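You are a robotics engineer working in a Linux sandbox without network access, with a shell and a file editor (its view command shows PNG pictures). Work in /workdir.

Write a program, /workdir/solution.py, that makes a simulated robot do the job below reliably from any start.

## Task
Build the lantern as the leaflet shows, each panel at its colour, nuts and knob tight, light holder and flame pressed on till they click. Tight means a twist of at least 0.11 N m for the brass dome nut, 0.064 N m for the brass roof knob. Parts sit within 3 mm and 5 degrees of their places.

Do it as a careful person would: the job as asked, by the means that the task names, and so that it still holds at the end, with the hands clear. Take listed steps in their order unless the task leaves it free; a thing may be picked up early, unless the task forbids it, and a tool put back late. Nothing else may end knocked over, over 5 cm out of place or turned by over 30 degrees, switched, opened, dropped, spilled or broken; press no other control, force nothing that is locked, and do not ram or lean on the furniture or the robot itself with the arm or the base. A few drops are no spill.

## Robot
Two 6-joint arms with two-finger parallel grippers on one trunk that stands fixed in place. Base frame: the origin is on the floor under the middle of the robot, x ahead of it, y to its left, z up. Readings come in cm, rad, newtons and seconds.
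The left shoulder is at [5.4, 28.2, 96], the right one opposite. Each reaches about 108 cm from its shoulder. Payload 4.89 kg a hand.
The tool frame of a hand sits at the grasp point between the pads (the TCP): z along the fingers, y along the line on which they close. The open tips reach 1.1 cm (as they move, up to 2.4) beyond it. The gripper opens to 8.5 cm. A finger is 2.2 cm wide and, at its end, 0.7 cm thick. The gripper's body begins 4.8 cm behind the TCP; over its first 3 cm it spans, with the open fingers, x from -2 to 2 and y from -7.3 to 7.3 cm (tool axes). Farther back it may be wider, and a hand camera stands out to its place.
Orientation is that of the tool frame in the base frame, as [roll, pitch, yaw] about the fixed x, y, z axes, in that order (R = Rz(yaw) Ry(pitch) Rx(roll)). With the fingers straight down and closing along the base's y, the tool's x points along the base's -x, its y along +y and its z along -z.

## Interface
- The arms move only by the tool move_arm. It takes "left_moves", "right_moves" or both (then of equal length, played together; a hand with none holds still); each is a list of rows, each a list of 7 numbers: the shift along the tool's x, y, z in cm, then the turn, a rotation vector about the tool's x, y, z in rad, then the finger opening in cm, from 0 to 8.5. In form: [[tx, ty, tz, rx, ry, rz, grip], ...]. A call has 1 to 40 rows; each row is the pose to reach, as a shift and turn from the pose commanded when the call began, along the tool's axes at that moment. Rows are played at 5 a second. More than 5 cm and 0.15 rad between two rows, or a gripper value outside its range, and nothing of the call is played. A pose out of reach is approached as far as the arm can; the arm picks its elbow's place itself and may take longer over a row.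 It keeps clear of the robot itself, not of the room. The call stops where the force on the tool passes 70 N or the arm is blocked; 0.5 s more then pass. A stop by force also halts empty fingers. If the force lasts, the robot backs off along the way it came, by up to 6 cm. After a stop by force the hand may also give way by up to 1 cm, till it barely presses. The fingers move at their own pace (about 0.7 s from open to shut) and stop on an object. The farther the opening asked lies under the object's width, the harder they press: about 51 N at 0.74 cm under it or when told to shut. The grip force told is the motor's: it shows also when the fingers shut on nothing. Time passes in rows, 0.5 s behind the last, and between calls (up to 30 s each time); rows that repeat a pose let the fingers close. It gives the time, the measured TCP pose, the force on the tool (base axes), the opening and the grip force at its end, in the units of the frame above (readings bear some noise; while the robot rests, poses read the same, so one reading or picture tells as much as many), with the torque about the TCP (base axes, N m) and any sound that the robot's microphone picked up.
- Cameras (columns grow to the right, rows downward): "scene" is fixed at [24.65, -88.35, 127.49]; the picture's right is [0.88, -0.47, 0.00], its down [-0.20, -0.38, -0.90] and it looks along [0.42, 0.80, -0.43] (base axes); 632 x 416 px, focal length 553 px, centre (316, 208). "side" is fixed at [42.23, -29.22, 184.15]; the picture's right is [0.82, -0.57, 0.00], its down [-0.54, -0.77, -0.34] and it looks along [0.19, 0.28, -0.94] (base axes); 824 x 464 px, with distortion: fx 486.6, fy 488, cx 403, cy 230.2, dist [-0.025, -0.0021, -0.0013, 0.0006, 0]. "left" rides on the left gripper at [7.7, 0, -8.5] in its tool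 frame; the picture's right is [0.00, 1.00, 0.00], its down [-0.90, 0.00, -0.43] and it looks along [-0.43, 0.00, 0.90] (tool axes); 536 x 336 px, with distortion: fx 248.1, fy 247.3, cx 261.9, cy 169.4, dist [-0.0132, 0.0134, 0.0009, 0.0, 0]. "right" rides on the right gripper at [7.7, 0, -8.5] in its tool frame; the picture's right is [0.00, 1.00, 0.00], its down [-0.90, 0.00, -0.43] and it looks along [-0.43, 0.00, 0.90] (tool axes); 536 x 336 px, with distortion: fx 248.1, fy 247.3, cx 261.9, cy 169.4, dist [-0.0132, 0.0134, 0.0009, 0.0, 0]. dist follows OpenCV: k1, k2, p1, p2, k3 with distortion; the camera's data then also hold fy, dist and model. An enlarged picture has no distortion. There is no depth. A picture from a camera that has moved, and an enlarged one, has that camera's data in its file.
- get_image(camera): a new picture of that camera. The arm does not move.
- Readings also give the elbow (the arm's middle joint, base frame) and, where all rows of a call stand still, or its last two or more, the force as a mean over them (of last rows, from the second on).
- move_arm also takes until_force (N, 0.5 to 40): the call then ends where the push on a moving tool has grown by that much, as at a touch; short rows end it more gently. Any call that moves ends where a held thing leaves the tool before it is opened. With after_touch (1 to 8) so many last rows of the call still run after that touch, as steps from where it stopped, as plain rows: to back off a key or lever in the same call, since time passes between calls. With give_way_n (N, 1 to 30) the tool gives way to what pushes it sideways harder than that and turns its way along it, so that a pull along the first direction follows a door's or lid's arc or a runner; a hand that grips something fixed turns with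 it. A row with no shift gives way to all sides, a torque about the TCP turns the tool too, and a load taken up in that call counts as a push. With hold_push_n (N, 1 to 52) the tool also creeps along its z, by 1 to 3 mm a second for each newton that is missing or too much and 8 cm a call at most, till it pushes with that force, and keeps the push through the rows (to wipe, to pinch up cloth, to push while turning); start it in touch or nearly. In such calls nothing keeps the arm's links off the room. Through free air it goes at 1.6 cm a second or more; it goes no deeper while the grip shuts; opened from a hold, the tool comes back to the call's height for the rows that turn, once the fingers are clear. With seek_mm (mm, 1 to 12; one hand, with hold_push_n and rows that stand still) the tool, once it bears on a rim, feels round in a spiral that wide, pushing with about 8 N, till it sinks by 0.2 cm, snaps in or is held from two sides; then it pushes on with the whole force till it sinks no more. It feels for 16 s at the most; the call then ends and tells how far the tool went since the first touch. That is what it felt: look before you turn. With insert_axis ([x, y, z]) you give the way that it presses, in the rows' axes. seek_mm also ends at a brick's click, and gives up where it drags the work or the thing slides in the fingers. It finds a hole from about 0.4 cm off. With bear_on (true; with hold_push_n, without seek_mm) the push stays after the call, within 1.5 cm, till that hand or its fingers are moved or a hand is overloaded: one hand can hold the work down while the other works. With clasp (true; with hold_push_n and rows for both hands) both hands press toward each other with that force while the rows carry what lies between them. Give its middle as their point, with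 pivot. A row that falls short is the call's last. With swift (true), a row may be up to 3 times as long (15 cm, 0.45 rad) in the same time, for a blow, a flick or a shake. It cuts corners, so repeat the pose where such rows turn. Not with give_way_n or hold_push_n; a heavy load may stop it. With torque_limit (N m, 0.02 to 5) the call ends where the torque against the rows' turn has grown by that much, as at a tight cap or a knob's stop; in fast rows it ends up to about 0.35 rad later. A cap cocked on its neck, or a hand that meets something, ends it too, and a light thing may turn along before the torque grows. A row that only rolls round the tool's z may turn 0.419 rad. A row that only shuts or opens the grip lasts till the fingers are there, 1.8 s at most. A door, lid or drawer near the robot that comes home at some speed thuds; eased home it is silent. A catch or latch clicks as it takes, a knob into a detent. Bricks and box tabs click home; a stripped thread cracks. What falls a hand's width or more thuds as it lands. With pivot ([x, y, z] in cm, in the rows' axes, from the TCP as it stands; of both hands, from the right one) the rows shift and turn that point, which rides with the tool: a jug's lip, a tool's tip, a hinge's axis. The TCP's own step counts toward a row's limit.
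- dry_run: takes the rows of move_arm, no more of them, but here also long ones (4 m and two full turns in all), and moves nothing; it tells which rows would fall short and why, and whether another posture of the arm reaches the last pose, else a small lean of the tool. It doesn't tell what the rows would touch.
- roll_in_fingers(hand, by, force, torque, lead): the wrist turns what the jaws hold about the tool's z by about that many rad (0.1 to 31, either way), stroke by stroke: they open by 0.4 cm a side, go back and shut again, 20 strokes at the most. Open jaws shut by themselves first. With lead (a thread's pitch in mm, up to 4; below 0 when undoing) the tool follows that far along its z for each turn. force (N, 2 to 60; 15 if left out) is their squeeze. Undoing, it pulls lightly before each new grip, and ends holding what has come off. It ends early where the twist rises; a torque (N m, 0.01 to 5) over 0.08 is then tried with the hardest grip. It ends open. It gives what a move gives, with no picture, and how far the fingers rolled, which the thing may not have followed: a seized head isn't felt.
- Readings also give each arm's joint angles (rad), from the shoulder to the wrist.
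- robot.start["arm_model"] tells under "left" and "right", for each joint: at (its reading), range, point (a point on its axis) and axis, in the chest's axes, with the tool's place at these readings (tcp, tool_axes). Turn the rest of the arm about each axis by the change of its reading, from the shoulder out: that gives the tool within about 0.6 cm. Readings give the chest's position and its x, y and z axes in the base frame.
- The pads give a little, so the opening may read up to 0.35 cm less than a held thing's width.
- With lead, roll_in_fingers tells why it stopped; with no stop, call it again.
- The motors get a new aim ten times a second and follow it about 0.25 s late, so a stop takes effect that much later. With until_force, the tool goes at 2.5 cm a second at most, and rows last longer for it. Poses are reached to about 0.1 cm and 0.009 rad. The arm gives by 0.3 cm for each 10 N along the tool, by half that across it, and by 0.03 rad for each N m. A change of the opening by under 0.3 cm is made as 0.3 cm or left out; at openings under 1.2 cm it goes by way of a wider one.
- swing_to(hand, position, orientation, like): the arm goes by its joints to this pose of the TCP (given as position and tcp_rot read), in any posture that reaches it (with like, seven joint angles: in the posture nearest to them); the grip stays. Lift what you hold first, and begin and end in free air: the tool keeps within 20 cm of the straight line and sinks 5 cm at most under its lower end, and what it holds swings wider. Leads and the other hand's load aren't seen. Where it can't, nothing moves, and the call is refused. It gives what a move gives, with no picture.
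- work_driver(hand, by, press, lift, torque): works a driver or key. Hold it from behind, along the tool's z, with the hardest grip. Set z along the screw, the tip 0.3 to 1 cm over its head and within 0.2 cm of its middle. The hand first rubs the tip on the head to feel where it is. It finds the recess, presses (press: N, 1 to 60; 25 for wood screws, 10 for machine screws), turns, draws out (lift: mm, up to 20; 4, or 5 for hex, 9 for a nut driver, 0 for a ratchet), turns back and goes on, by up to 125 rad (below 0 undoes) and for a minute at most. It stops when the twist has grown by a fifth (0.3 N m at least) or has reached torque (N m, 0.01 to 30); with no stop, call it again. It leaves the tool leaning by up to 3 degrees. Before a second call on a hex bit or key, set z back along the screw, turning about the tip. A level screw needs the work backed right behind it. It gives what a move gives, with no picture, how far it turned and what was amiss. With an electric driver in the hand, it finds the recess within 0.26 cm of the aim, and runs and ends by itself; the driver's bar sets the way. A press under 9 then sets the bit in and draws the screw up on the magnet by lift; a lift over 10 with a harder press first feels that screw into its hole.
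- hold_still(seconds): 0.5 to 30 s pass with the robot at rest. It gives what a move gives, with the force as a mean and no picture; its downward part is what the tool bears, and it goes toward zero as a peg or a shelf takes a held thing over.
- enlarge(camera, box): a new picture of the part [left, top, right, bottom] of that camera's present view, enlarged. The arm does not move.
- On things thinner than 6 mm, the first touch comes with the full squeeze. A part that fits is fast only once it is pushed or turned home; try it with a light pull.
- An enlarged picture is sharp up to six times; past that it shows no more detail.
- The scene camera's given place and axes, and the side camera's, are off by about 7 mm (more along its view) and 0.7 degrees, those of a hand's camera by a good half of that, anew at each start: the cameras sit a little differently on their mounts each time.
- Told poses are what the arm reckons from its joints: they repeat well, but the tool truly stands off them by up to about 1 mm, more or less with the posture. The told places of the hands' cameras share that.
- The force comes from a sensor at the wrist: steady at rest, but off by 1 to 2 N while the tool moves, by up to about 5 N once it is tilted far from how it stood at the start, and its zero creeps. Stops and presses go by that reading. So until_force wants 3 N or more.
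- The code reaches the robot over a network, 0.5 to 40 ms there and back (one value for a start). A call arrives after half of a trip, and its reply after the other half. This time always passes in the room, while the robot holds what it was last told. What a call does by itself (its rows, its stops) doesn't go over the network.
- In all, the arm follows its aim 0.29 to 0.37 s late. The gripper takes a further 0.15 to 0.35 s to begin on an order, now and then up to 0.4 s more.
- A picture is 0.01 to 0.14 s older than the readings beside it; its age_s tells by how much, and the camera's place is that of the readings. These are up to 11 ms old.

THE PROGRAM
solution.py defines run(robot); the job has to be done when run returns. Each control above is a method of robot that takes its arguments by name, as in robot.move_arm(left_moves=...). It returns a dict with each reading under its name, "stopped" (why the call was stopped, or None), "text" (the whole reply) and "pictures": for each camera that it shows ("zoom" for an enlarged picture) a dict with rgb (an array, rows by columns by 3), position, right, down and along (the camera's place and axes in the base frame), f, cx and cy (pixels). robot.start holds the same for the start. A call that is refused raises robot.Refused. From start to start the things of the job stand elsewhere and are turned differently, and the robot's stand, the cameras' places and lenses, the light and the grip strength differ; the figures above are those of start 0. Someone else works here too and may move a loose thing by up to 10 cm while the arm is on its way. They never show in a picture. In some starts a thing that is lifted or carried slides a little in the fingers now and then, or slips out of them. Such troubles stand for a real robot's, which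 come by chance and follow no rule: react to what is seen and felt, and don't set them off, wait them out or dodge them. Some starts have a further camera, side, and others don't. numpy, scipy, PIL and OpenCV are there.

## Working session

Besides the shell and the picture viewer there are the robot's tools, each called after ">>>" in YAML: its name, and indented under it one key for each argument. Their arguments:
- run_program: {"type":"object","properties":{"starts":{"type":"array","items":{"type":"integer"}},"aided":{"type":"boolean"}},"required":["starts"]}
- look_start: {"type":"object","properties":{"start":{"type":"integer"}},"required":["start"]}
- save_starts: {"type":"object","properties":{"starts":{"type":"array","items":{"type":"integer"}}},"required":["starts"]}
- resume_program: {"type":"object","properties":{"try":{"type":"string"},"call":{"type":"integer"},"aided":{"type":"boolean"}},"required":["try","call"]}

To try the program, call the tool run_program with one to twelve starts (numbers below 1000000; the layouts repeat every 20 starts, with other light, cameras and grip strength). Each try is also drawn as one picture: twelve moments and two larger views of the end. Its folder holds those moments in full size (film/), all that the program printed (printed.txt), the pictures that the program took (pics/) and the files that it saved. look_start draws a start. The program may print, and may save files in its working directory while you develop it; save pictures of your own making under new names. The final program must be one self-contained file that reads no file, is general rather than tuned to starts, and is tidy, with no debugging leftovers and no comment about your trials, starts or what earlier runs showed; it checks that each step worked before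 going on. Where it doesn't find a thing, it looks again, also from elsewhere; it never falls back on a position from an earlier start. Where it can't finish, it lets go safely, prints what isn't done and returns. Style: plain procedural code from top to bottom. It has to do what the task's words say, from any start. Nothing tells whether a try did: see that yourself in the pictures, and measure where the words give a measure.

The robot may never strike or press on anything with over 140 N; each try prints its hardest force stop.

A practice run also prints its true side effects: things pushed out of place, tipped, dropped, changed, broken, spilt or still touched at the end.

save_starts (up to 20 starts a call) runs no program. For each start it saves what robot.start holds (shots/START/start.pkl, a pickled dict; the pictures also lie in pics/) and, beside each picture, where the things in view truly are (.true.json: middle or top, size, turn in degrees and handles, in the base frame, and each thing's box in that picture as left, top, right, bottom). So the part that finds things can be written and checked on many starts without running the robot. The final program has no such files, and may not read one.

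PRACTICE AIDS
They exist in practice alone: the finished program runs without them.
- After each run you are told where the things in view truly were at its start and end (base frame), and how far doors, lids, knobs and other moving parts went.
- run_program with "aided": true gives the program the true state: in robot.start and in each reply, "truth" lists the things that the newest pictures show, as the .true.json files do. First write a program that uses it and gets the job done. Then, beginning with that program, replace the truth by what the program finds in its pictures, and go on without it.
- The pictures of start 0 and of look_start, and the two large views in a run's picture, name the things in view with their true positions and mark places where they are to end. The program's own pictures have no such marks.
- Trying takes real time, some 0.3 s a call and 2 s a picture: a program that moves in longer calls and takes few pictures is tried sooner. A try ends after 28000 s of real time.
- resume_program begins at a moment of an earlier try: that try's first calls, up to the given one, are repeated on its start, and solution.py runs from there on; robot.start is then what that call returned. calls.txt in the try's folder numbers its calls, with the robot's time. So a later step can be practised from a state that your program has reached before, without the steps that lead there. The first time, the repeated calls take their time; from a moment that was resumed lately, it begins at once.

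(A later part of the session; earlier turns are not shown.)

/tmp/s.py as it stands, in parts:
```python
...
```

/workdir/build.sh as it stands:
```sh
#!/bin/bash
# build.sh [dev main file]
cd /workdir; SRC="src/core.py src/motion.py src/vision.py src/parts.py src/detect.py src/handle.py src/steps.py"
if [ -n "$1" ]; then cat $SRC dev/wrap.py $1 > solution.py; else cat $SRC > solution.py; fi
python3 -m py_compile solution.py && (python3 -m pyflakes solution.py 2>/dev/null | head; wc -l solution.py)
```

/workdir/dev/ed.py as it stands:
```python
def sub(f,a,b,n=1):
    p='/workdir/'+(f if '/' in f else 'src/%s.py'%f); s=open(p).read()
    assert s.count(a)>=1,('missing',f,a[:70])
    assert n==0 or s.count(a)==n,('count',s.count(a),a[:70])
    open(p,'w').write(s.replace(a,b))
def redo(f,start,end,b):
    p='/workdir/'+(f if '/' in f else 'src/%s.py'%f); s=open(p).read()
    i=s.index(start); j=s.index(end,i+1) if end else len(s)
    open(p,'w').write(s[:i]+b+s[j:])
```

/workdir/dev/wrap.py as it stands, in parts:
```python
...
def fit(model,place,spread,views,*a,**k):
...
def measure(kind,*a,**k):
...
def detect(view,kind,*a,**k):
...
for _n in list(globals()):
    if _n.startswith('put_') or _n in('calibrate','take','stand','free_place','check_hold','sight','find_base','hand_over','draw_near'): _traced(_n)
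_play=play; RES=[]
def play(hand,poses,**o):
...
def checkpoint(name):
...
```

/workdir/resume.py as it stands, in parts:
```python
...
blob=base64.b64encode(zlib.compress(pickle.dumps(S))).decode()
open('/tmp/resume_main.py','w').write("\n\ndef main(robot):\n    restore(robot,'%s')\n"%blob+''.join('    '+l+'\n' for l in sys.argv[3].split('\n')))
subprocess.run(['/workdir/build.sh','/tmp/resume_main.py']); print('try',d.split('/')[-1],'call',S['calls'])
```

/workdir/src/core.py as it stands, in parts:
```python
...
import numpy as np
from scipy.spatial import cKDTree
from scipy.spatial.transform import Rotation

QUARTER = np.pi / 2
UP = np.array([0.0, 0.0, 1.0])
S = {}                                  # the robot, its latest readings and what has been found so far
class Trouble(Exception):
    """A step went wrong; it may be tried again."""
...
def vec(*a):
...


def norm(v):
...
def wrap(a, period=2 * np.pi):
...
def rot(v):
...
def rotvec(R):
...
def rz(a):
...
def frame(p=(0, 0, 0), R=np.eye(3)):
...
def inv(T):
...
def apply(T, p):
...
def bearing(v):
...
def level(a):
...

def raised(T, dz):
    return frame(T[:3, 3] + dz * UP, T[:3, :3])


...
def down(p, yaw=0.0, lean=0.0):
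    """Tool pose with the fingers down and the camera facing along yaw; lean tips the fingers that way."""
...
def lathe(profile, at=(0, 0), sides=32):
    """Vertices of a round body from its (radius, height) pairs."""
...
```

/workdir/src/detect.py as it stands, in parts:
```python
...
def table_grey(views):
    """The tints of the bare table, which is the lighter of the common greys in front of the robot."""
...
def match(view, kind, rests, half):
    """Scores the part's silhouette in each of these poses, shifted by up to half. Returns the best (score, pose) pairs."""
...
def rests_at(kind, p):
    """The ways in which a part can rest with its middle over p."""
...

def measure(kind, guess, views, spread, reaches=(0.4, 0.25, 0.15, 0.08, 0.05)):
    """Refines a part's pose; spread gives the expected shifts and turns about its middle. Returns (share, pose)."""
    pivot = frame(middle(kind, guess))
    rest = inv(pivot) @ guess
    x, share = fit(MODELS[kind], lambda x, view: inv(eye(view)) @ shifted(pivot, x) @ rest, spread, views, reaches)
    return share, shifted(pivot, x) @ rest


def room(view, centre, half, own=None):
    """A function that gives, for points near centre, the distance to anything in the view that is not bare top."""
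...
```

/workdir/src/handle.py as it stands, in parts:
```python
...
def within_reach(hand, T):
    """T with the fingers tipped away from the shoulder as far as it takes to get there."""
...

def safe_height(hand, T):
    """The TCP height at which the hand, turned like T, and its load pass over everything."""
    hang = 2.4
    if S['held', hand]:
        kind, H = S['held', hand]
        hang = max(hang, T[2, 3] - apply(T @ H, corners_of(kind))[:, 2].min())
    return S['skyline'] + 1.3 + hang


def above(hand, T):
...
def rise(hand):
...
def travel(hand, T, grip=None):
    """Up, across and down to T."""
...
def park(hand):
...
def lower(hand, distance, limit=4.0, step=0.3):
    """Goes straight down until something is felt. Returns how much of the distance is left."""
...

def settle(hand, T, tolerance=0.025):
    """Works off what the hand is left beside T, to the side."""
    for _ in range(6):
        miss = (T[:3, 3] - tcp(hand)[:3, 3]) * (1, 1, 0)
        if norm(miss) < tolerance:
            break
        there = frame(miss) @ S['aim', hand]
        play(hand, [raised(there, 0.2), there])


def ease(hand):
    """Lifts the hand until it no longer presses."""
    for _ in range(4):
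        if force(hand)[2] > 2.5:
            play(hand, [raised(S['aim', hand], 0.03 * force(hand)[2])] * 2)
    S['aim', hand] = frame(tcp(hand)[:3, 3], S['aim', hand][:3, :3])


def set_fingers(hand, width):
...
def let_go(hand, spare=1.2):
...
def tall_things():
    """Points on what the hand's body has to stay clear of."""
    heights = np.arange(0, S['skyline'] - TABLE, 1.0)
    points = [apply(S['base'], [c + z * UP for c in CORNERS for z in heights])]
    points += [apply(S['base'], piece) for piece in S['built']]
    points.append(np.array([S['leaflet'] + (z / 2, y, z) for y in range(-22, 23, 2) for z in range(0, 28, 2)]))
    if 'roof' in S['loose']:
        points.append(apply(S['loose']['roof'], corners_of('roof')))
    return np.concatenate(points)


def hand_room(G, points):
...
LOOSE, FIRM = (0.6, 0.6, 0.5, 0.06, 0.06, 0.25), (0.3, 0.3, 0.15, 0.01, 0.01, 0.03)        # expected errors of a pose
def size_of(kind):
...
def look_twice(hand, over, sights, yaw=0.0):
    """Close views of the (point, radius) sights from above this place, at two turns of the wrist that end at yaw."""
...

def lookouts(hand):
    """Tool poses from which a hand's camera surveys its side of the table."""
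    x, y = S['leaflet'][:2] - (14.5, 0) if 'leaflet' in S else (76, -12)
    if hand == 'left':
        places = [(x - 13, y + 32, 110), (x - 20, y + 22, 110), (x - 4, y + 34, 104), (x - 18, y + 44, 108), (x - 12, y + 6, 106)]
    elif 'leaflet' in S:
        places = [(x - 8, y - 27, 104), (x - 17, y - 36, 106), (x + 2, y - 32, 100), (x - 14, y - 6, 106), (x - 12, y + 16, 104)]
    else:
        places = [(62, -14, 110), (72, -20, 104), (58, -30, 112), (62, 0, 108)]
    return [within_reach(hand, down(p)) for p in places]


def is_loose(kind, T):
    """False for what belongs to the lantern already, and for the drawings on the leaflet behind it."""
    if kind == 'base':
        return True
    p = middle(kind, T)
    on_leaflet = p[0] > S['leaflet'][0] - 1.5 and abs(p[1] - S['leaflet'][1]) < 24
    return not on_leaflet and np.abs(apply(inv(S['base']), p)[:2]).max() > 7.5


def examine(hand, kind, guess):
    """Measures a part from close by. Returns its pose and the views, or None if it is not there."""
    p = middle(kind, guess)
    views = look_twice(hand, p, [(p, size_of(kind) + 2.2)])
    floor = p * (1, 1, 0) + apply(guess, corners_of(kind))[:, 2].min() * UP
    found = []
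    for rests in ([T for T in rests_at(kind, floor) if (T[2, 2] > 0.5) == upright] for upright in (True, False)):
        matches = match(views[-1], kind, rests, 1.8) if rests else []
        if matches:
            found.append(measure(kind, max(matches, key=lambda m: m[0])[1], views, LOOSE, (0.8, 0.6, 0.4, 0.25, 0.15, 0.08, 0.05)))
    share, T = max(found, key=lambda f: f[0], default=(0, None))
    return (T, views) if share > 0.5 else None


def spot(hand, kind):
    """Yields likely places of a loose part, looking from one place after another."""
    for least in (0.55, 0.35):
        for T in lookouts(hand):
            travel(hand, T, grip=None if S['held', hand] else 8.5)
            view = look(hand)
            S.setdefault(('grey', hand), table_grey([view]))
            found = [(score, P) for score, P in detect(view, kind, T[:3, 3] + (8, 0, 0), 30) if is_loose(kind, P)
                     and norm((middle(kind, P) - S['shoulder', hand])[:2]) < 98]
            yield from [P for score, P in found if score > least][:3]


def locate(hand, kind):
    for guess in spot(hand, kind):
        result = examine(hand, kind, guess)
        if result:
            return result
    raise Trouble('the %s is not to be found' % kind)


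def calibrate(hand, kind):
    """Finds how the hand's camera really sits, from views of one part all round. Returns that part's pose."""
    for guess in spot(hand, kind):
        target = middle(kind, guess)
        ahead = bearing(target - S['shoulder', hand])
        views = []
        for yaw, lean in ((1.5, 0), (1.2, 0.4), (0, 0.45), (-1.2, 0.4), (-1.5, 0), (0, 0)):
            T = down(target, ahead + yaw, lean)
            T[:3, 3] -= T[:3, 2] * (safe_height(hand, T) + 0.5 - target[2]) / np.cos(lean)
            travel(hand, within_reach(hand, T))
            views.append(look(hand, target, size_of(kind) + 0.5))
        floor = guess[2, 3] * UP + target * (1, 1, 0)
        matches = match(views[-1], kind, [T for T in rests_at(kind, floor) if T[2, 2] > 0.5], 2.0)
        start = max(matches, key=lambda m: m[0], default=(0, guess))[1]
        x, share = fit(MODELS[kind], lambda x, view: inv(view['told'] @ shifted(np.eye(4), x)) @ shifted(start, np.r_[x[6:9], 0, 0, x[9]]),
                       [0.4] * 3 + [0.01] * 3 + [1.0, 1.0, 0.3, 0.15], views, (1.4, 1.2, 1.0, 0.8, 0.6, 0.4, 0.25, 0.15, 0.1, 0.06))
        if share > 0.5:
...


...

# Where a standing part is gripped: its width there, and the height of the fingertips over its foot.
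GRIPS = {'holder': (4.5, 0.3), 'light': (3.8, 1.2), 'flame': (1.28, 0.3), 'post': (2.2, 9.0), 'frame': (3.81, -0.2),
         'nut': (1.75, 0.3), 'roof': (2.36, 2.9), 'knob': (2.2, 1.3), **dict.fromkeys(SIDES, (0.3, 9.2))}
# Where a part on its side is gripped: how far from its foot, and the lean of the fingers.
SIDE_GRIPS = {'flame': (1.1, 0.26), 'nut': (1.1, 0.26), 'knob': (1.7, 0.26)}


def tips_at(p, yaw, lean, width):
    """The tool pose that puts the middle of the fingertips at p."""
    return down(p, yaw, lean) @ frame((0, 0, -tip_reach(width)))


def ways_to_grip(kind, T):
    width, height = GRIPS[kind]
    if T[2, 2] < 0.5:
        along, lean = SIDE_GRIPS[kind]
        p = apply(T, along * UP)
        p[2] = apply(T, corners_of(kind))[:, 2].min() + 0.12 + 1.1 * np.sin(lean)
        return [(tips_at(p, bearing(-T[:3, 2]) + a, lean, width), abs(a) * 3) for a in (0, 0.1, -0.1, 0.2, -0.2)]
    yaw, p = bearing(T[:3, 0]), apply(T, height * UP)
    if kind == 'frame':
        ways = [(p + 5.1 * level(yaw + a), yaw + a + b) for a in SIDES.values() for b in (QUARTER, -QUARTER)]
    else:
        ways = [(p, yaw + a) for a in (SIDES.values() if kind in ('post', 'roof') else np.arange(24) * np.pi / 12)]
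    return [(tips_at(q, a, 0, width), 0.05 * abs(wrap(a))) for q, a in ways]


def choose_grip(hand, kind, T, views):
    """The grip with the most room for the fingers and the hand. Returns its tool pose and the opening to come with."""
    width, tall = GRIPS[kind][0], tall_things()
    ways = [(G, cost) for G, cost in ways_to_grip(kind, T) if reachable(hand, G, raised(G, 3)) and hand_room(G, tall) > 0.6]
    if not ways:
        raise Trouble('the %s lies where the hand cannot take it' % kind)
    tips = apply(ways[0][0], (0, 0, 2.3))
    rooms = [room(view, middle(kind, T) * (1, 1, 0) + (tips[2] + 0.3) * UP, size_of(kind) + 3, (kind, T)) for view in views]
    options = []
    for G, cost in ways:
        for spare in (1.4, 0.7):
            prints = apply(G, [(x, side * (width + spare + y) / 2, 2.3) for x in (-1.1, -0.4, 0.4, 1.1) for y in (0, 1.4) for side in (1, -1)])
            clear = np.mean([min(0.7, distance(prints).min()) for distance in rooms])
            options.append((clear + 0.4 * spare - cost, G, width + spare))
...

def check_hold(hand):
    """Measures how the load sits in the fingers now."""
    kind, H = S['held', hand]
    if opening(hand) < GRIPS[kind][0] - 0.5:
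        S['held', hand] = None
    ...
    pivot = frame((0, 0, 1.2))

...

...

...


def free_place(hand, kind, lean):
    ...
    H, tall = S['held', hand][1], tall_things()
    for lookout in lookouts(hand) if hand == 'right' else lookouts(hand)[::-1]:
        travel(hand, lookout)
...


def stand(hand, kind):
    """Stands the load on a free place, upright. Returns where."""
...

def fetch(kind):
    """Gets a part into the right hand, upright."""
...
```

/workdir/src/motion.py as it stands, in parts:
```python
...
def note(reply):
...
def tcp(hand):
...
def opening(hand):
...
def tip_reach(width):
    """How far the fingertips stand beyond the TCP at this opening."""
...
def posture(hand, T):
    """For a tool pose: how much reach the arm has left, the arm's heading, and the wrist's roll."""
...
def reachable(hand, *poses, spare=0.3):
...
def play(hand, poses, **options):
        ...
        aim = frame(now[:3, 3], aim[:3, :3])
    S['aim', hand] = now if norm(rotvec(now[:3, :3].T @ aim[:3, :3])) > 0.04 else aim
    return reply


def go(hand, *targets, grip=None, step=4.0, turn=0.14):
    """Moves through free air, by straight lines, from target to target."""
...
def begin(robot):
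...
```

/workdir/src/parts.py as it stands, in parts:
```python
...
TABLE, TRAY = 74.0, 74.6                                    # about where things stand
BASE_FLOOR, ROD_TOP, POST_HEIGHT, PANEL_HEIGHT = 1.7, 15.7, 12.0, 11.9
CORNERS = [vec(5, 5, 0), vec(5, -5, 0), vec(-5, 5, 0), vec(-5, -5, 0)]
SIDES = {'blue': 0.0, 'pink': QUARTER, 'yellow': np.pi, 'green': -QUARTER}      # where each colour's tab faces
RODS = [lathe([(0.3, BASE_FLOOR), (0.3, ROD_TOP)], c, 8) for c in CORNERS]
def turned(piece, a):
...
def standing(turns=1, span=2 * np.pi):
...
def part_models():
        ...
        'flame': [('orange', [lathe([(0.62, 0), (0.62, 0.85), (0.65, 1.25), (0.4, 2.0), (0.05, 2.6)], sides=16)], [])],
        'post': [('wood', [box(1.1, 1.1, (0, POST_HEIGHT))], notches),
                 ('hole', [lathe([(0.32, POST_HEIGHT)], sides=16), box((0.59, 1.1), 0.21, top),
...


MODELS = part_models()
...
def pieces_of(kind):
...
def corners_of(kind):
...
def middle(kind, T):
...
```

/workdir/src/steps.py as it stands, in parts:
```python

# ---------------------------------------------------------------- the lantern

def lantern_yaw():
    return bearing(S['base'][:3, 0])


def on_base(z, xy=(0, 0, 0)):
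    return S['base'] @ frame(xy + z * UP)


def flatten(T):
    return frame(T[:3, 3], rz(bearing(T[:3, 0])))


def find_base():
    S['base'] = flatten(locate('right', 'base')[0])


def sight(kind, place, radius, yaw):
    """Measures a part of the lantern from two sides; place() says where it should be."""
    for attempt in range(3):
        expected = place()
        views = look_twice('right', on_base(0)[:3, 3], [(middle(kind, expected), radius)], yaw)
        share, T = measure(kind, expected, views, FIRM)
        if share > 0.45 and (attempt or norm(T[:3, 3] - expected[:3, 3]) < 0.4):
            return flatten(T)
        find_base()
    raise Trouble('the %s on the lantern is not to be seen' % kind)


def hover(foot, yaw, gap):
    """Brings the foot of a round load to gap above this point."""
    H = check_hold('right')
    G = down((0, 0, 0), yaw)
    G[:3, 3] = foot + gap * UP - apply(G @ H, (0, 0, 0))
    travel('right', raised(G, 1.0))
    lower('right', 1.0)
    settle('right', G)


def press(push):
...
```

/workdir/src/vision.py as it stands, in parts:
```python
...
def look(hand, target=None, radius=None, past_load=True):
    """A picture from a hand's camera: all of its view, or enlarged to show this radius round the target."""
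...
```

View /tmp/a.png

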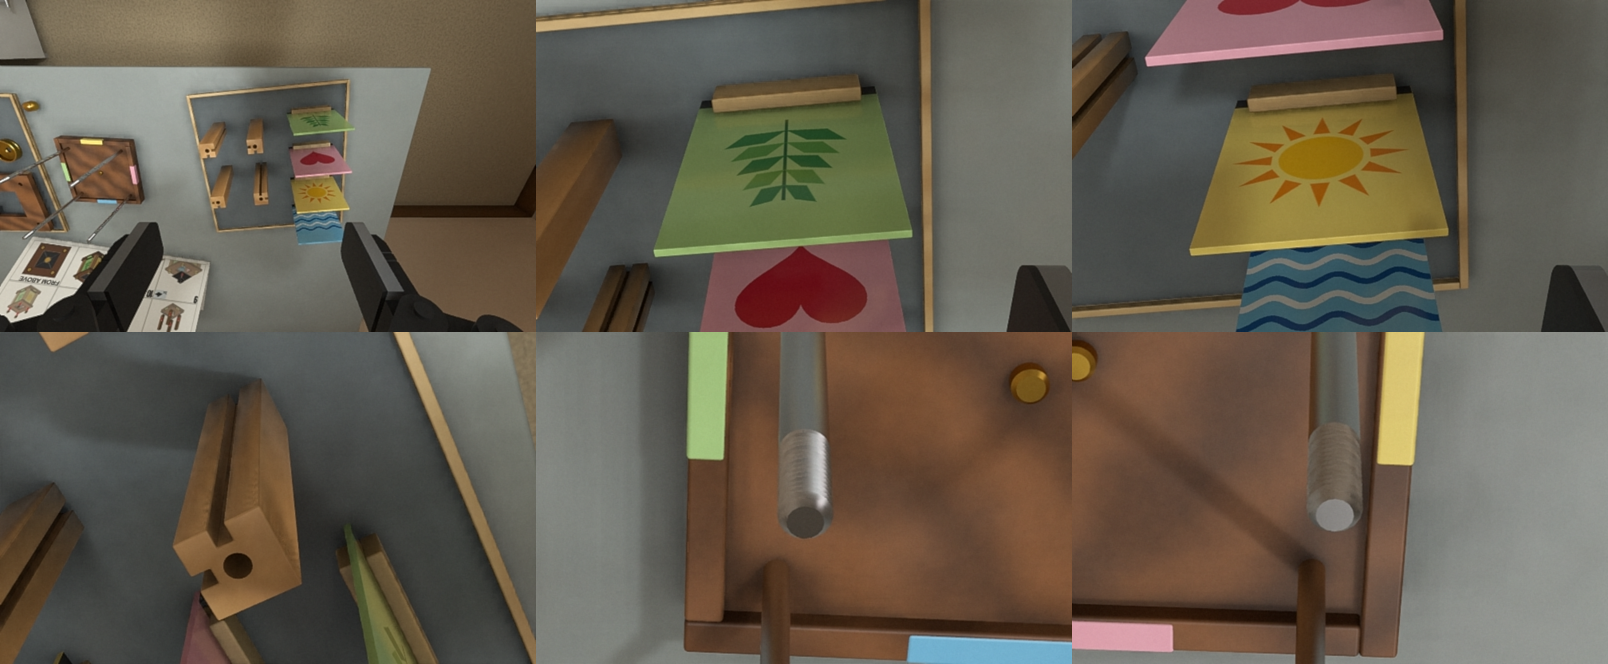

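```bash
cd /workdir && cat runs/0{07,08,09,10}_start0/log.txt | grep -o '| .*' | sed 's/[0-9.]\+/#/g' | sort | uniq -c | sort -rn | cut -c1-420 | head -20; grep -v ' fit #' runs/010_start0/log.txt | cut -c1-200 | sed -n 18,62p
```

```text
     12 | right joints allow a turn about the tool's z of: [#, -#]
      9 | 
      5 | right hand out of reach, approached as far as the arm can: row # (row #: joint # at its end (# is at the shoulder); short by # cm and # rad)
      4 | stopped in row # TOUCH
      2 | heard: snap
      1 | stopped in row # (right hand): the held thing left the tool; the commanded pose is now the measured one
      1 | stopped in row # (right hand): the force on the tool changed by as much as was asked; the commanded pose now lies on the row's line, as far along as the tool got
      1 | left joints allow a turn about the tool's z of: [#, -#]
  81  122.0   meas #12 flame n2 sh 0.34 [ 74.42 -44.01  74.55] yaw 0.1 tilt 0.6 
  81  122.0   meas #13 flame n2 sh 0.93 [ 74.99 -44.02  75.3 ] yaw -175.1 tilt 89.5 
  81  122.0 take right flame
  84  125.0   meas #14 flame n1 sh 0.92 [ 75.04 -44.02  75.28] yaw -175.6 tilt 89.4 
  84  125.0   meas #15 flame n4 sh 0.91 [ 74.99 -44.02  75.32] yaw -175.7 tilt 89.3 
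  86  129.2    move r {'until_force': 3.0} [ 73.32 -44.01  77.15] F [-1.2 -1.1  0.7] w 2.68 | 
  89  133.2 stand right flame
  89  133.2 check_hold right
  90  133.2   -> check_hold [-1.1  -0.01  2.29] yaw -1.0 tilt 106.1
  90  133.2 free_place right flame
  91  134.6    move r {} [ 73.26 -43.97  93.63] F [-0.9 -0.6 -0.4] w 0.0 | stopped in row 5 (right hand): the held thing left the tool; the commanded pose is now the measured one
  91  134.6 !! free_place the right hand was stopped on its way: stopped in row 5 (right hand): the held thing left the tool; the commanded pose is now the measured one
  91  134.6 !! stand the right hand was stopped on its way: stopped in row 5 (right hand): the held thing left the tool; the commanded pose is now the measured one
  91  134.6 !! put_flame the right hand was stopped on its way: stopped in row 5 (right hand): the held thing left the tool; the commanded pose is now the measured one
  92  135.8 put_flame
  92  135.8 sight light
  96  142.6   meas #17 light n2 sh 0.54 [ 74.27 -12.2   76.5 ] yaw -3.1 tilt 0.1 TRUE [74.2, -12.1] z76.3 y-95.0 t0
  96  142.6   -> sight [ 74.27 -12.2   76.5 ] yaw -3.1 tilt 0.0
  96  142.6 check_hold right
  96  142.6 !! check_hold the flame slipped out of the fingers
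  96  142.6 !! put_flame the flame slipped out of the fingers
  97  143.9 put_flame
  99  146.4   detect flame 0.58(73,-45)
 103  153.1   meas #18 flame n2 sh 0.29 [ 72.42 -45.07  74.53] yaw -1.7 tilt 0.3 
 103  153.1   meas #19 flame n2 sh 0.52 [ 72.44 -44.34  75.37] yaw 97.7 tilt 90.2 
 103  153.1 take right flame
 106  158.6   meas #20 flame n1 sh 0.50 [ 72.4  -44.29  75.44] yaw 95.8 tilt 90.2 
 106  158.6   meas #21 flame n4 sh 0.49 [ 72.4  -44.37  75.51] yaw 95.3 tilt 90.3 
 110  164.9    move r {'until_force': 3.0} [ 72.41 -46.04  77.16] F [-0.3 -0.1  1.4] w 2.65 | 
 113  168.8 stand right flame
 113  168.8 check_hold right
 114  168.8   -> check_hold [-1.13  0.02  2.13] yaw 0.1 tilt 104.8
 114  168.8 free_place right flame
 117  174.3   -> free_place [ 70.47 -36.25  76.64] yaw 51.6 tilt 119.8
 119  181.6 check_hold right
 120  181.6   -> check_hold [-0.98  0.02  1.86] yaw 0.9 tilt 92.4
 121  183.8    move r {'until_force': 3.0} [ 70.43 -36.21  76.9 ] F [-2.9 -2.   2.9] w 1.33 | stopped in row 8 TOUCH
 123  186.6   -> stand [ 71.24 -35.21  74.86] yaw 0.0 tilt 0.0
 129  200.0   meas #36 flame n2 sh 0.23 [ 71.89 -33.91  74.63] yaw -0.6 tilt 0.9 
 129  200.0   meas #37 flame n2 sh 0.47 [ 71.67 -34.61  75.68] yaw -101.2 tilt 90.5 
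 129  200.0 !! put_flame the flame did not stay standing
 131  203.1 put_flame
 133  204.7   detect flame 0.70(72,-33)
 137  211.5   meas #38 flame n2 sh 0.19 [ 71.88 -33.92  74.52] yaw 0.9 tilt 1.2 
 139  213.8   detect flame 0.51(72,-33)
```

```bash
cd /workdir && cat > /tmp/e.py <<'E'
exec(open('/workdir/dev/ed.py').read())
sub('core',"from scipy.spatial import cKDTree\n","")
sub('core','''def raised(T, dz):''','''def flatten(T):
    return frame(T[:3, 3], rz(bearing(T[:3, 0])))


def raised(T, dz):''')
sub('motion','''    S['aim', hand] = now if norm(rotvec(now[:3, :3].T @ aim[:3, :3])) > 0.04 else aim
''','''    S['aim', hand] = now if norm(rotvec(now[:3, :3].T @ aim[:3, :3])) > 0.04 else aim
    if 'left the tool' in (reply['stopped'] or ''):
        kind, S['held', hand], S['aim', hand] = (S['held', hand] or ['load'])[0], None, now
        raise Trouble('the %s slipped out of the fingers' % kind)
''')
sub('parts','''        'post': [(''','''        'rod': [('steel', [lathe([(0.26, -1.2), (0.26, -0.06), (0.205, 0)], sides=24)], [lathe([(0.4, -1.5), (0.4, -1.0)], sides=8)])],
        'post': [(''')
sub('detect','''def measure(kind, guess, views, spread, reaches=(0.4, 0.25, 0.15, 0.08, 0.05)):
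    """Refines a part's pose; spread gives the expected shifts and turns about its middle. Returns (share, pose)."""
    pivot = frame(middle(kind, guess))
    rest = inv(pivot) @ guess
    x, share = fit(MODELS[kind], lambda''','''def measure(kind, guess, views, spread, reaches=(0.4, 0.25, 0.15, 0.08, 0.05)):
    """Refines a part's pose; spread gives the expected shifts and turns about its middle. Returns (share, pose)."""
    pivot = frame(middle(kind, guess))
    rest = inv(pivot) @ guess
    model = [(surface, pieces, covers + S['built'] * (kind == 'base')) for surface, pieces, covers in MODELS[kind]]
    x, share = fit(model, lambda''')
sub('handle',"return S['skyline'] + 1.3 + hang","return skyline() + 1.3 + hang")
sub('handle','''def safe_height(''','''def skyline():
    return TABLE + max(piece[:, 2].max() for piece in RODS + S['built'])


def safe_height(''')
redo('handle','def settle(','def ease','''def settle(hand, T, tolerance=0.04):
    """Works off what the hand is left beside T, to the side."""
    for _ in range(5):
        miss = (T[:3, 3] - tcp(hand)[:3, 3]) * (1, 1, 0)
        if norm(miss) < tolerance:
            break
        there = frame(miss) @ S['aim', hand]
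        play(hand, [raised(there, 0.2), there])


''')
sub('handle','''    heights = np.arange(0, S['skyline'] - TABLE, 1.0)
    points = [apply(S['base'], [c + z * UP for c in CORNERS for z in heights])]
    points += [apply(S['base'], piece) for piece in S['built']]
''','''    wall = np.array([(6.2, y, z) for y in np.linspace(-6.2, 6.2, 7) for z in range(2, 18, 2)])
    points = [apply(S['base'], turned(wall, a)) for a in SIDES.values()]
''')
redo('handle','def lookouts(','def is_loose','''def lookouts(hand, kind):
    """Tool poses from which a hand's camera surveys the table, beginning where this part is laid out."""
    if kind == 'base':
        return [down(p) for p in ((62, -14, 110), (72, -20, 104), (58, -30, 112), (62, 0, 108))]
    if hand == 'left':
        places = [(-13, 32, 110), (-20, 22, 110), (-4, 34, 104), (-18, 44, 108), (-12, 6, 106)]
    else:
        places = [(-8, -27, 104), (-17, -36, 106), (2, -32, 100), (-14, -6, 106), (-14, 20, 104)][::-1 if kind == 'post' else 1]
    return [within_reach(hand, down(S['leaflet'] * (1, 1, 0) + p - (14.5, 0, 0))) for p in places]


''')
redo('handle','def examine(','def calibrate','''def examine(hand, kind, guess):
    """Measures a part from close by. Returns its pose and the views, or None if it is not there."""
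    p = middle(kind, guess)
    views = look_twice(hand, p, [(p, size_of(kind) + 2.2)])
    floor = p * (1, 1, 0) + apply(guess, corners_of(kind))[:, 2].min() * UP
    found = []
    for rests in ([T for T in rests_at(kind, floor) if (T[2, 2] > 0.5) == upright] for upright in (True, False)):
        matches = match(views[-1], kind, rests, 1.8) if rests else []
        if matches:
            found.append(measure(kind, max(matches, key=lambda m: m[0])[1], views, LOOSE, (0.8, 0.6, 0.4, 0.25, 0.15, 0.08, 0.05)))
    share, T = max(found, key=lambda f: f[0], default=(0, None))
    return (T, views) if share > 0.5 else None


def spot(hand, kind, glances=99):
    """Yields likely places of a loose part within the hand's reach, looking from one place after another."""
    for least, T in [(least, T) for least in (0.55, 0.35) for T in lookouts(hand, kind)][:glances]:
        travel(hand, T, grip=None if S['held', hand] else 8.5)
        view = look(hand)
        S.setdefault(('grey', hand), table_grey([view]))
        found = [P for score, P in detect(view, kind, T[:3, 3] + (8, 0, 0), 30) if score > least and is_loose(kind, P)]
        yield from [P for P in found if kind == 'base' or any(reachable(hand, G) for G, _ in ways_to_grip(kind, P))][:3]


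def search(hand, kind, glances=99):
    return next(filter(None, (examine(hand, kind, guess) for guess in spot(hand, kind, glances))), None)


def locate(hand, kind):
    found = search(hand, kind)
    if not found:
        raise Trouble('the %s is not to be found' % kind)
    return found


''')
redo('handle','# Where a standing part','def check_hold','''# Where a standing part is gripped: its width there, and the height of the fingertips over its foot.
GRIPS = {'holder': (4.5, 0.3), 'light': (3.8, 1.2), 'flame': (1.28, 0.3), 'post': (2.2, 9.0), 'frame': (3.81, -0.2),
         'nut': (1.75, 0.3), 'roof': (2.36, 2.9), 'knob': (2.2, 1.3), **dict.fromkeys(SIDES, (0.3, 9.2))}
# Where a part on its side is gripped: how far from its foot, and the lean of the fingers.
SIDE_GRIPS = {'flame': (1.1, 0.26), 'nut': (1.1, 0.26), 'knob': (1.7, 0.26)}


def tips_at(p, yaw, lean, width):
    """The tool pose that puts the middle of the fingertips at p."""
    return down(p, yaw, lean) @ frame((0, 0, -tip_reach(width)))


def ways_to_grip(kind, T):
    """Tool poses in which the fingers can close on a part at rest, each with a cost."""
    width, height = GRIPS[kind]
    if T[2, 2] < 0.5:
        along, lean = SIDE_GRIPS[kind]
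        p = apply(T, along * UP)
        p[2] = apply(T, corners_of(kind))[:, 2].min() + 0.12 + 1.1 * np.sin(lean)
        return [(tips_at(p, bearing(-T[:3, 2]) + a, lean, width), abs(a) * 3) for a in (0, 0.1, -0.1, 0.2, -0.2)]
    if kind in SIDES:                                       # by the side edge, which leaves the top to the other hand
        return [(facing_robot(T) @ tips_at((0, -2.0, 6.2), QUARTER, lean, width), abs(lean - 1.05)) for lean in (1.05, 0.95, 1.15)]
    if kind == 'frame':
        ways = [tips_at(5.1 * level(a) + height * UP, a + b, 0, width) for a in SIDES.values() for b in (QUARTER, -QUARTER)]
    else:
        ways = [tips_at(height * UP, a, 0, width) for a in (SIDES.values() if kind in ('post', 'roof') else np.arange(24) * np.pi / 12)]
    return [(T @ G, 0.05 * abs(bearing(-(T @ G)[:3, 0]))) for G in ways]


def facing_robot(T):
    """A panel's pose with x out of its printed face, which looks at the robot while the panel is in its rack."""
    return T if T[0, 0] < 0 else T @ frame(R=rz(np.pi))


def choose_grip(hand, kind, T, views, goals):
    """The grip with the most room for the fingers and the hand. Returns its tool pose and the opening to come with."""
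    width, tall = GRIPS[kind][0], tall_things()
    ways = [(G, cost) for G, cost in ways_to_grip(kind, T) if reachable(hand, G, raised(G, 3)) and hand_room(G, tall) > 0.6
            and (not goals or any(reachable(hand, goal @ inv(T) @ G) for goal in goals))]
    if not ways:
        raise Trouble('the %s lies where the hand cannot take it' % kind)
    if kind in ('post', *SIDES):
        return min(ways, key=lambda way: way[1])[0], width + 1.6
    tips = apply(ways[0][0], (0, 0, 2.3))
    rooms = [room(view, middle(kind, T) * (1, 1, 0) + (tips[2] + 0.3) * UP, size_of(kind) + 3, (kind, T)) for view in views]
    options = []
    for G, cost in ways:
        for spare in (1.4, 0.7):
            prints = apply(G, [(x, side * (width + spare + y) / 2, 2.3) for x in (-1.1, -0.4, 0.4, 1.1) for y in (0, 1.4) for side in (1, -1)])
            clear = np.mean([min(0.7, distance(prints).min()) for distance in rooms])
            options.append((clear + 0.4 * spare - cost, G, width + spare))
    return max(options, key=lambda option: option[0])[1:]


def close_on(hand, kind, T, G):
    """Shuts the fingers on the part at T. The hand is near G, and the pads draw the part in line with them."""
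    set_fingers(hand, GRIPS[kind][0] - 0.14 if kind == 'light' else 0.0)          # the tea light's shell is thin
    if abs(opening(hand) - GRIPS[kind][0]) > 0.25:
        raise Trouble('the fingers did not close on the %s' % kind)
    miss = inv(tcp(hand)) @ G
    S['held', hand] = kind, frame(miss[:3, 3] * (1, 0, 1), rot(rotvec(miss[:3, :3]) * (0, 1, 0))) @ inv(G) @ T


def take(hand, kind, T, views, goals=()):
    """Grips a part that was just measured, so that the hand can bring it to one of the goals, and lifts it a little."""
    if T[2, 2] > (0.9995 if kind == 'frame' else 0.9):
        T = frame(middle(kind, T) - middle(kind, flatten(T))) @ flatten(T)
    G, width = choose_grip(hand, kind, T, views, goals)
    rest = 0.8 + apply(T, corners_of(kind))[:, 2].max() - apply(G, (1.1, 0, 2.4))[2]
    travel(hand, raised(G, rest), grip=width)
    sight = [look(hand, apply(G, (0, 0, 2)), min(size_of(kind), 5) + 1)]
    share, now = measure(kind, T, sight, FIRM)
    if share < 0.4 or norm(now[:3, 3] - T[:3, 3]) > 0.4:
        raise Trouble('the %s is no longer where it was seen' % kind)
    now = measure(kind, now, views + sight * 2, FIRM, (0.2, 0.15, 0.08, 0.05))[1]
    T, G = (frame(middle(kind, now) - middle(kind, T)) @ M for M in (T, G))
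    settle(hand, raised(G, rest), 0.06)
    deeper = 0.35 if T[2, 2] < 0.5 else 0.0                 # a part on its side is gripped just over the top it lies on
    if lower(hand, S['aim', hand][2, 3] - G[2, 3] + deeper, 3.0, 0.2 if deeper else 0.35) > deeper + 0.3:
        raise Trouble('something is in the way of the fingers at the %s' % kind)
    if deeper:
        go(hand, raised(S['aim', hand], 0.08))
    close_on(hand, kind, T, G)
    S['loose'].pop(kind, None)
    go(hand, raised(S['aim', hand], 1.5))


''')
sub('handle',"if opening(hand) < GRIPS[kind][0] - 0.5:","if opening(hand) < GRIPS[kind][0] - 0.25:")
sub('handle',"for lookout in lookouts(hand) if hand == 'right' else lookouts(hand)[::-1]:","for lookout in lookouts(hand, kind)[::1 if hand == 'right' else -1]:")
redo('handle','def fetch(',None,'''def fetch(kind, goals=()):
    """Gets a part into the right hand, upright."""
    if S['held', 'right']:
        return
    found = search('right', kind, 1 if kind == 'post' else 99)
    if kind == 'post' and not found:
        park('right')
        if not S['held', 'left']:
            take('left', kind, *locate('left', kind))
        place = stand('left', kind)
        park('left')
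        found = examine('right', kind, place) or search('right', kind)
    if not found:
        raise Trouble('the %s is not to be found' % kind)
    T, views = found
    if T[2, 2] < 0.5:
        take('right', kind, T, views)
        T, views = examine('right', kind, stand('right', kind)) or (None, None)
        if T is None or T[2, 2] < 0.5:
            raise Trouble('the %s did not stay standing' % kind)
    take('right', kind, T, views, goals)


def hand_over(colour, goal):
    """The left hand takes a panel from its rack and gives it to the right hand."""
    if S['held', 'right']:
        return
    meeting = frame(S['leaflet'] * (1, 1, 0) + (-26, 14, skyline() + 1.5), rz(np.pi))
    travel('right', down(meeting[:3, 3] + (0, -24, 16)))
    if not S['held', 'left']:
        T, views = locate('left', colour)
        take('left', colour, facing_robot(T), views)
    travel('left', meeting @ inv(S['held', 'left'][1]))
    grips = [tips_at(GRIPS[colour][1] * UP, a, 0, 0.3) for a in (-QUARTER, QUARTER)]
    grip = next(G for G in grips if abs(posture('right', goal @ G)[2]) < 2.4)
    T = tcp('left') @ S['held', 'left'][1]
    views = []
    for G in (down(apply(T, (1, 0, PANEL_HEIGHT + 5))), raised(T @ grip, 4.5)):
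        go('right', G, grip=2.4)
        views.append(look('right', middle(colour, T) + 2 * UP, 7))
    share, T = measure(colour, T, views, LOOSE, (0.8, 0.6, 0.4, 0.25, 0.15, 0.08, 0.05))
    if share < 0.5:
        raise Trouble('the %s panel is not in the left hand as it should be' % colour)
    go('right', raised(T @ grip, 3.5))
    if lower('right', 3.5) > 0.3:
        raise Trouble('something is in the way of the fingers at the %s panel' % colour)
    close_on('right', colour, T, T @ grip)
    let_go('left', 2.0)
    go('left', S['aim', 'left'] @ frame((0, 0, -6)), frame((0, 14, 0)) @ S['aim', 'left'] @ frame((0, 0, -6)))
''')
open('/workdir/src/steps.py','w').write('''

# ---------------------------------------------------------------- the lantern

POST_TOP = BASE_FLOOR + POST_HEIGHT
FRAME_TOP = POST_TOP + 1.0
ROOF_FOOT = FRAME_TOP - 0.74


def on_base(z, xy=(0, 0, 0), yaw=0.0):
    return S['base'] @ frame(xy + z * UP, rz(yaw))


def post_place(a, z=BASE_FLOOR):
    """Pose of the post that is turned by a on the base, so that its grooves face its neighbours."""
    return on_base(z, rz(a) @ (-5, 5, 0), a)


def all_round(T, turns):
    return [T @ M for M in standing(turns)]


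def record(kind, T):
    S['built'] += [apply(inv(S['base']) @ T, piece) for piece in pieces_of(kind)]


def find_base():
    S['base'] = flatten(locate('right', 'base')[0])


def sight(wanted):
    """Measures things on the lantern, given as (kind, expected pose, point to look at, radius), from opposite sides."""
    over = np.mean([point for _, _, point, _ in wanted], 0)
    ahead = bearing(over - S['shoulder', 'right'])
    views = []
    for yaw in sorted((ahead + 1.4, ahead - 1.7), key=lambda a: abs(wrap(a - bearing(-S['aim', 'right'][:3, 0])))):
        travel('right', above('right', raised(down(over, yaw), 6)), grip=None if S['held', 'right'] else 8.5)
        views.append([look('right', point, radius) for _, _, point, radius in wanted])
    found = []
    for (kind, T, _, _), pair in zip(wanted, zip(*views)):
        share, T = measure(kind, T, list(pair), FIRM if kind != 'post' else (0.3, 0.3, 0.15, 0.004, 0.004, 0.08))
        if share < 0.45:
            raise Trouble('the %s on the lantern is not to be seen' % kind)
        found.append(T)
    return found


def sight_part(kind, T):
    return flatten(sight([(kind, T, middle(kind, T), size_of(kind) + 0.6)])[0])


def sight_rods(corners):
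    tops = [on_base(ROD_TOP, c) for c in corners]
    return [T[:3, 3] for T in sight([('rod', T, T[:3, 3], 1.5) for T in tops])]


def hover(goals):
    """Brings the load to whichever of these poses suits the wrist best. Returns the tool's pose."""
    H = check_hold('right')
    poses = [G for G in (T @ inv(H) for T in goals) if reachable('right', G)]
    if not poses:
        raise Trouble('the hand cannot bring the %s to its place' % S['held', 'right'][0])
    G = min(poses, key=lambda G: abs(posture('right', G)[2]) + posture('right', G)[0] * -0.3)
    travel('right', raised(G, 1.0))
    G = G @ H @ inv(check_hold('right'))
    go('right', raised(G, 0.5))
    lower('right', 0.5)
    return G


def ring(radius, count):
    return [radius * level(2 * np.pi * k / count) for k in range(count)]


def enter(G, depth, offsets):
    """Lowers the load from G by depth. Where it lands on a rim, it tries again a little to the side."""
    for offset in offsets:
        settle('right', frame(offset) @ G)
        if lower('right', S['aim', 'right'][2, 3] - G[2, 3] + depth, 3.0, 0.12) < 0.2:
            return
        go('right', frame(offset) @ G)
    raise Trouble('the %s does not go in' % S['held', 'right'][0])


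def seat(T, limit=8.0):
    """Lowers the load until it rests, which it should do at the height of T."""
    kind, H = S['held', 'right']
    left = (tcp('right') @ H)[2, 3] - T[2, 3]
    if left > 1.2:
        lower('right', left - 0.6, limit, 0.45)
    lower('right', (tcp('right') @ H)[2, 3] - T[2, 3] + 0.6, limit / 2, 0.15)
    if abs((tcp('right') @ H)[2, 3] - T[2, 3]) > 0.3:
        raise Trouble('the %s does not go down to its place' % kind)


def press(push):
    """Pushes down, and tells whether something clicked."""
    reply = play('right', [S['aim', 'right']] * 12, hold_push_n=push)
    ease('right')
    return 'heard' in reply['text']


def leave(kind, T):
    let_go('right')
    record(kind, T)
    rise('right')


def put_holder():
    S['base'] = sight_part('base', S['base'])
    fetch('holder')
    hover(all_round(on_base(2.7), 12))
    lower('right', 1.3, 5.0, 0.15)
    press(45)
    leave('holder', on_base(BASE_FLOOR))


def put_light():
    T = sight_part('holder', on_base(BASE_FLOOR))
    fetch('light')
    hover(all_round(raised(T, 1.8), 12))
    lower('right', 1.8, 4.0, 0.2)
    leave('light', on_base(2.3))


def put_flame():
    T = sight_part('light', on_base(2.3))
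    fetch('flame')
    hover(all_round(raised(T, 3.45), 12))
    lower('right', 1.4, 5.0, 0.15)
    press(45)
    leave('flame', on_base(4.68))


def put_post(a):
    T = post_place(a, ROD_TOP + 0.4)
    T[:3, 3] = sight_rods([rz(a) @ (-5, 5, 0)])[0] + 0.4 * UP
    fetch('post', [T])
    enter(hover([T]), 1.2, [np.zeros(3)] + ring(0.16, 6) + ring(0.3, 10))
    seat(post_place(a))
    leave('post', post_place(a))


def put_panel(colour):
    a = SIDES[colour]
    posts = sight([('post', T, apply(T, POST_HEIGHT * UP), 2.2) for T in (post_place(a - QUARTER), post_place(a + np.pi))])
    ends = apply(posts[0], (0.85, 0, POST_HEIGHT)), apply(posts[1], (0, -0.85, POST_HEIGHT))
    T = frame((ends[0] + ends[1]) / 2 + 0.4 * UP, rz(bearing(ends[0] - ends[1]) - QUARTER))
    hand_over(colour, T)
    offsets = [(0, 0, 0), (0.07, 0, 0), (-0.07, 0, 0), (0, 0.12, 0), (0, -0.12, 0), (0.14, 0, 0), (-0.14, 0, 0)]
    enter(hover([T]), 1.2, offsets @ T[:3, :3].T)
    seat(on_base(BASE_FLOOR))
    leave(colour, on_base(BASE_FLOOR, 5 * level(a), a))


def put_frame():
    tops = np.array(sight_rods(CORNERS))
    arms = (tops - tops.mean(0)) @ (1, 1j, 0) / (np.array(CORNERS) @ (1, 1j, 0))
    goals = all_round(frame(tops.mean(0) + 0.4 * UP, rz(np.angle(arms.mean()))), 4)
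    fetch('frame', goals)
    enter(hover(goals), 1.2, [np.zeros(3)] + ring(0.16, 6) + ring(0.3, 10))
    seat(on_base(POST_TOP))
    leave('frame', on_base(POST_TOP))


def screw(torque):
    for _ in range(6):
        reply = note(S['robot'].roll_in_fingers(hand='right', by=31, force=15, torque=torque, lead=0.8))
        S['aim', 'right'], S['grip', 'right'] = tcp('right'), opening('right')
        if reply['stopped']:
            break


def put_nut(corner):
    top = sight_rods([corner])[0]
    fetch('nut')
    settle('right', hover(all_round(frame(top + 0.4 * UP), 12)))
    lower('right', 1.6, 3.0, 0.1)
    screw(0.16)
    leave('nut', on_base(FRAME_TOP, corner))


def put_roof():
    goals = all_round(raised(sight_part('frame', on_base(POST_TOP)), 1.4), 4)
    fetch('roof', goals)
    enter(hover(goals), 0.95, [np.zeros(3)] + ring(0.14, 8))
    seat(on_base(ROOF_FOOT))
    leave('roof', on_base(ROOF_FOOT))


def put_knob():
    T = sight_part('roof', on_base(ROOF_FOOT))
    fetch('knob')
    settle('right', hover(all_round(raised(T, 5.25), 12)))
    lower('right', 1.6, 3.0, 0.1)
    screw(0.1)
    leave('knob', on_base(ROOF_FOOT + 3.96))


def back_off(hand):
    """Takes a hand out of the way; it opens unless it carries something."""
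    if not S['held', hand] and S['grip', hand] < opening(hand) + 0.1:
        let_go(hand)
    rise(hand)


def persist(step, *arguments):
    """Does a step, and starts it again when it goes wrong."""
    for tries_left in range(S.get('tries', 3), -1, -1):
        try:
            return step(*arguments)
        except Trouble:
            if not tries_left:
                raise
            back_off('right')
            back_off('left')


def prepare(robot):
    begin(robot)
    S.update(built=[], loose={})
    park('left')
    S['base'] = calibrate('right', 'base')
    S['leaflet'] = S['base'][:3, 3] + (14.5, 0, 0)
    park('right')
    calibrate('left', 'post')
    park('left')
''')
sub('dev/wrap.py',"'find_base','hand_over','draw_near'","'find_base','hand_over','draw_near','hover','enter','seat','screw','locate'")
open('/workdir/dev/m2.py','w').write('''
def main(robot):
    prepare(robot); checkpoint('prep'); S['tries']=1
    for i,a in enumerate((-QUARTER,np.pi,0,QUARTER)):
        persist(put_post,a); checkpoint('post%d'%i)
    for c in ('blue','pink','green','yellow'):
        persist(put_panel,c); checkpoint(c)
    persist(put_frame); checkpoint('frame')
''')
E
python3 /tmp/e.py && ./build.sh dev/m2.py && cat > /tmp/r.py <<'E'
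import os; os.environ['PARTS']='core motion vision parts detect handle steps'
exec(open('/workdir/dev/lib.py').read())
import re
S['shoulder','right']=vec(6,-42,96); S['shoulder','left']=vec(6,42,96)
txt=open('/workdir/tab.txt').read().split('== start ')[1:]
for t in txt:
    g=lambda n:[(vec(*eval(m[0])),float(m[1])) for m in re.findall(n+r'[a-z ]* (\[.*?\]) \[.*?\] (\S+)',t)]
    b=g('lantern base')[0][0]
    out=[]
    for c in ('green','blue'):
        p,y=g(c)[0]; T=frame((*p[:2],74.6),rz(np.radians(y+90)))
        G=ways_to_grip(c,T)[0][0]
        out+=['%s %.1f roll %.2f up %.1f'%(c,posture('left',G)[0],posture('left',G)[2],posture('left',raised(G,16.5))[0])]
    M=frame((b[0]-11.5,b[1]+14,91.2),rz(np.pi)); G=ways_to_grip('blue',M)[0][0]
    out+=['meet L %.1f %.2f'%posture('left',G)[::2],'R %.1f'%posture('right',down(M[:3,3]+(0,0,17)))[0]]
    out+=['posts R',' '.join('%.1f'%posture('right',down((*p[:2],89)))[0] for p,y in g('grooved'))]
    out+=['base %.1f far rod %.1f'%(norm(b[:2]-(6,-42)),posture('right',down((b[0]+5,b[1]+5,101.5)))[0])]
    print(t[:2],*out)
E
python3 /tmp/r.py
```

```text
1330 solution.py
0  green 36.8 roll -2.22 up 32.8 blue 16.8 roll -2.06 up 14.2 meet L 32.5 -1.51 R 11.2 posts R 6.0 10.4 -0.8 3.1 base 74.4 far rod 5.7
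1  green 23.7 roll -2.07 up 20.8 blue 3.4 roll -1.96 up 1.4 meet L 19.9 -1.38 R 4.7 posts R 7.1 3.0 -0.5 -4.2 base 84.0 far rod -3.0
2  green 29.7 roll -2.35 up 25.9 blue 10.1 roll -2.20 up 7.5 meet L 29.7 -1.38 R 11.8 posts R 14.1 8.9 7.7 3.0 base 74.8 far rod 5.5
3  green 36.0 roll -2.19 up 32.1 blue 15.8 roll -2.04 up 13.3 meet L 32.4 -1.16 R 18.5 posts R 21.0 16.1 14.3 9.8 base 67.8 far rod 12.2
4  green 38.0 roll -2.21 up 33.8 blue 17.8 roll -2.06 up 15.2 meet L 33.6 -1.35 R 15.0 posts R 12.1 16.8 5.5 9.8 base 70.7 far rod 9.3
5  green 37.2 roll -2.02 up 33.6 blue 16.7 roll -1.91 up 14.4 meet L 28.9 -1.23 R 14.7 posts R 14.8 19.1 7.8 11.7 base 72.4 far rod 7.9
6  green 28.7 roll -2.28 up 25.1 blue 8.9 roll -2.13 up 6.5 meet L 25.9 -1.51 R 6.5 posts R 8.1 3.5 1.2 -3.1 base 80.6 far rod 0.0
7  green 25.9 roll -2.22 up 22.6 blue 5.9 roll -2.09 up 3.6 meet L 26.4 -1.41 R 8.9 posts R 8.7 4.2 1.6 -2.5 base 78.4 far rod 2.2
8  green 27.4 roll -2.41 up 23.7 blue 8.2 roll -2.25 up 5.6 meet L 25.1 -1.74 R 1.4 posts R 4.5 -0.4 -2.0 -6.6 base 85.1 far rod -4.4
9  green 28.2 roll -2.45 up 24.4 blue 9.1 roll -2.28 up 6.5 meet L 31.4 -1.82 R 4.9 posts R -1.5 3.6 -7.7 -3.0 base 79.9 far rod 0.4
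10 green 33.8 roll -2.51 up 29.5 blue 15.0 roll -2.33 up 12.1 meet L 37.0 -1.85 R 8.8 posts R 1.6 6.8 -4.3 0.6 base 74.8 far rod 5.2
11 green 36.4 roll -2.47 up 31.9 blue 17.3 roll -2.29 up 14.3 meet L 35.0 -1.64 R 10.7 posts R 11.9 6.7 5.7 0.8 base 73.9 far rod 6.1
12 green 28.0 roll -2.38 up 24.3 blue 8.5 roll -2.22 up 5.9 meet L 29.0 -1.37 R 11.5 posts R 14.2 8.9 8.1 3.1 base 75.3 far rod 5.1
13 green 30.0 roll -2.57 up 25.9 blue 11.6 roll -2.39 up 8.7 meet L 35.3 -1.68 R 10.2 posts R 9.3 3.7 3.9 -1.4 base 74.3 far rod 5.7
14 green 24.2 roll -2.27 up 20.9 blue 4.4 roll -2.13 up 2.1 meet L 23.4 -1.23 R 10.8 posts R 12.0 7.1 5.5 0.9 base 77.6 far rod 3.1
15 green 30.3 roll -2.45 up 26.3 blue 11.1 roll -2.29 up 8.4 meet L 32.3 -1.71 R 7.4 posts R 7.3 2.2 1.0 -3.8 base 77.6 far rod 2.6
16 green 25.4 roll -2.37 up 21.9 blue 6.0 roll -2.22 up 3.6 meet L 25.2 -1.54 R 5.2 posts R 6.6 1.6 0.1 -4.6 base 81.9 far rod -1.2
17 green 30.1 roll -1.97 up 27.1 blue 9.7 roll -1.88 up 7.6 meet L 24.4 -1.23 R 11.5 posts R 8.3 12.1 0.9 4.4 base 76.7 far rod 4.0
18 green 36.5 roll -2.12 up 32.7 blue 16.2 roll -1.98 up 13.8 meet L 28.8 -1.24 R 14.3 posts R 18.1 13.7 11.0 6.9 base 72.8 far rod 7.5
19 green 25.3 roll -2.19 up 22.1 blue 5.3 roll -2.06 up 3.1 meet L 20.6 -1.50 R 2.7 posts R -1.1 3.1 -8.1 -4.2 base 85.5 far rod -4.5
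```

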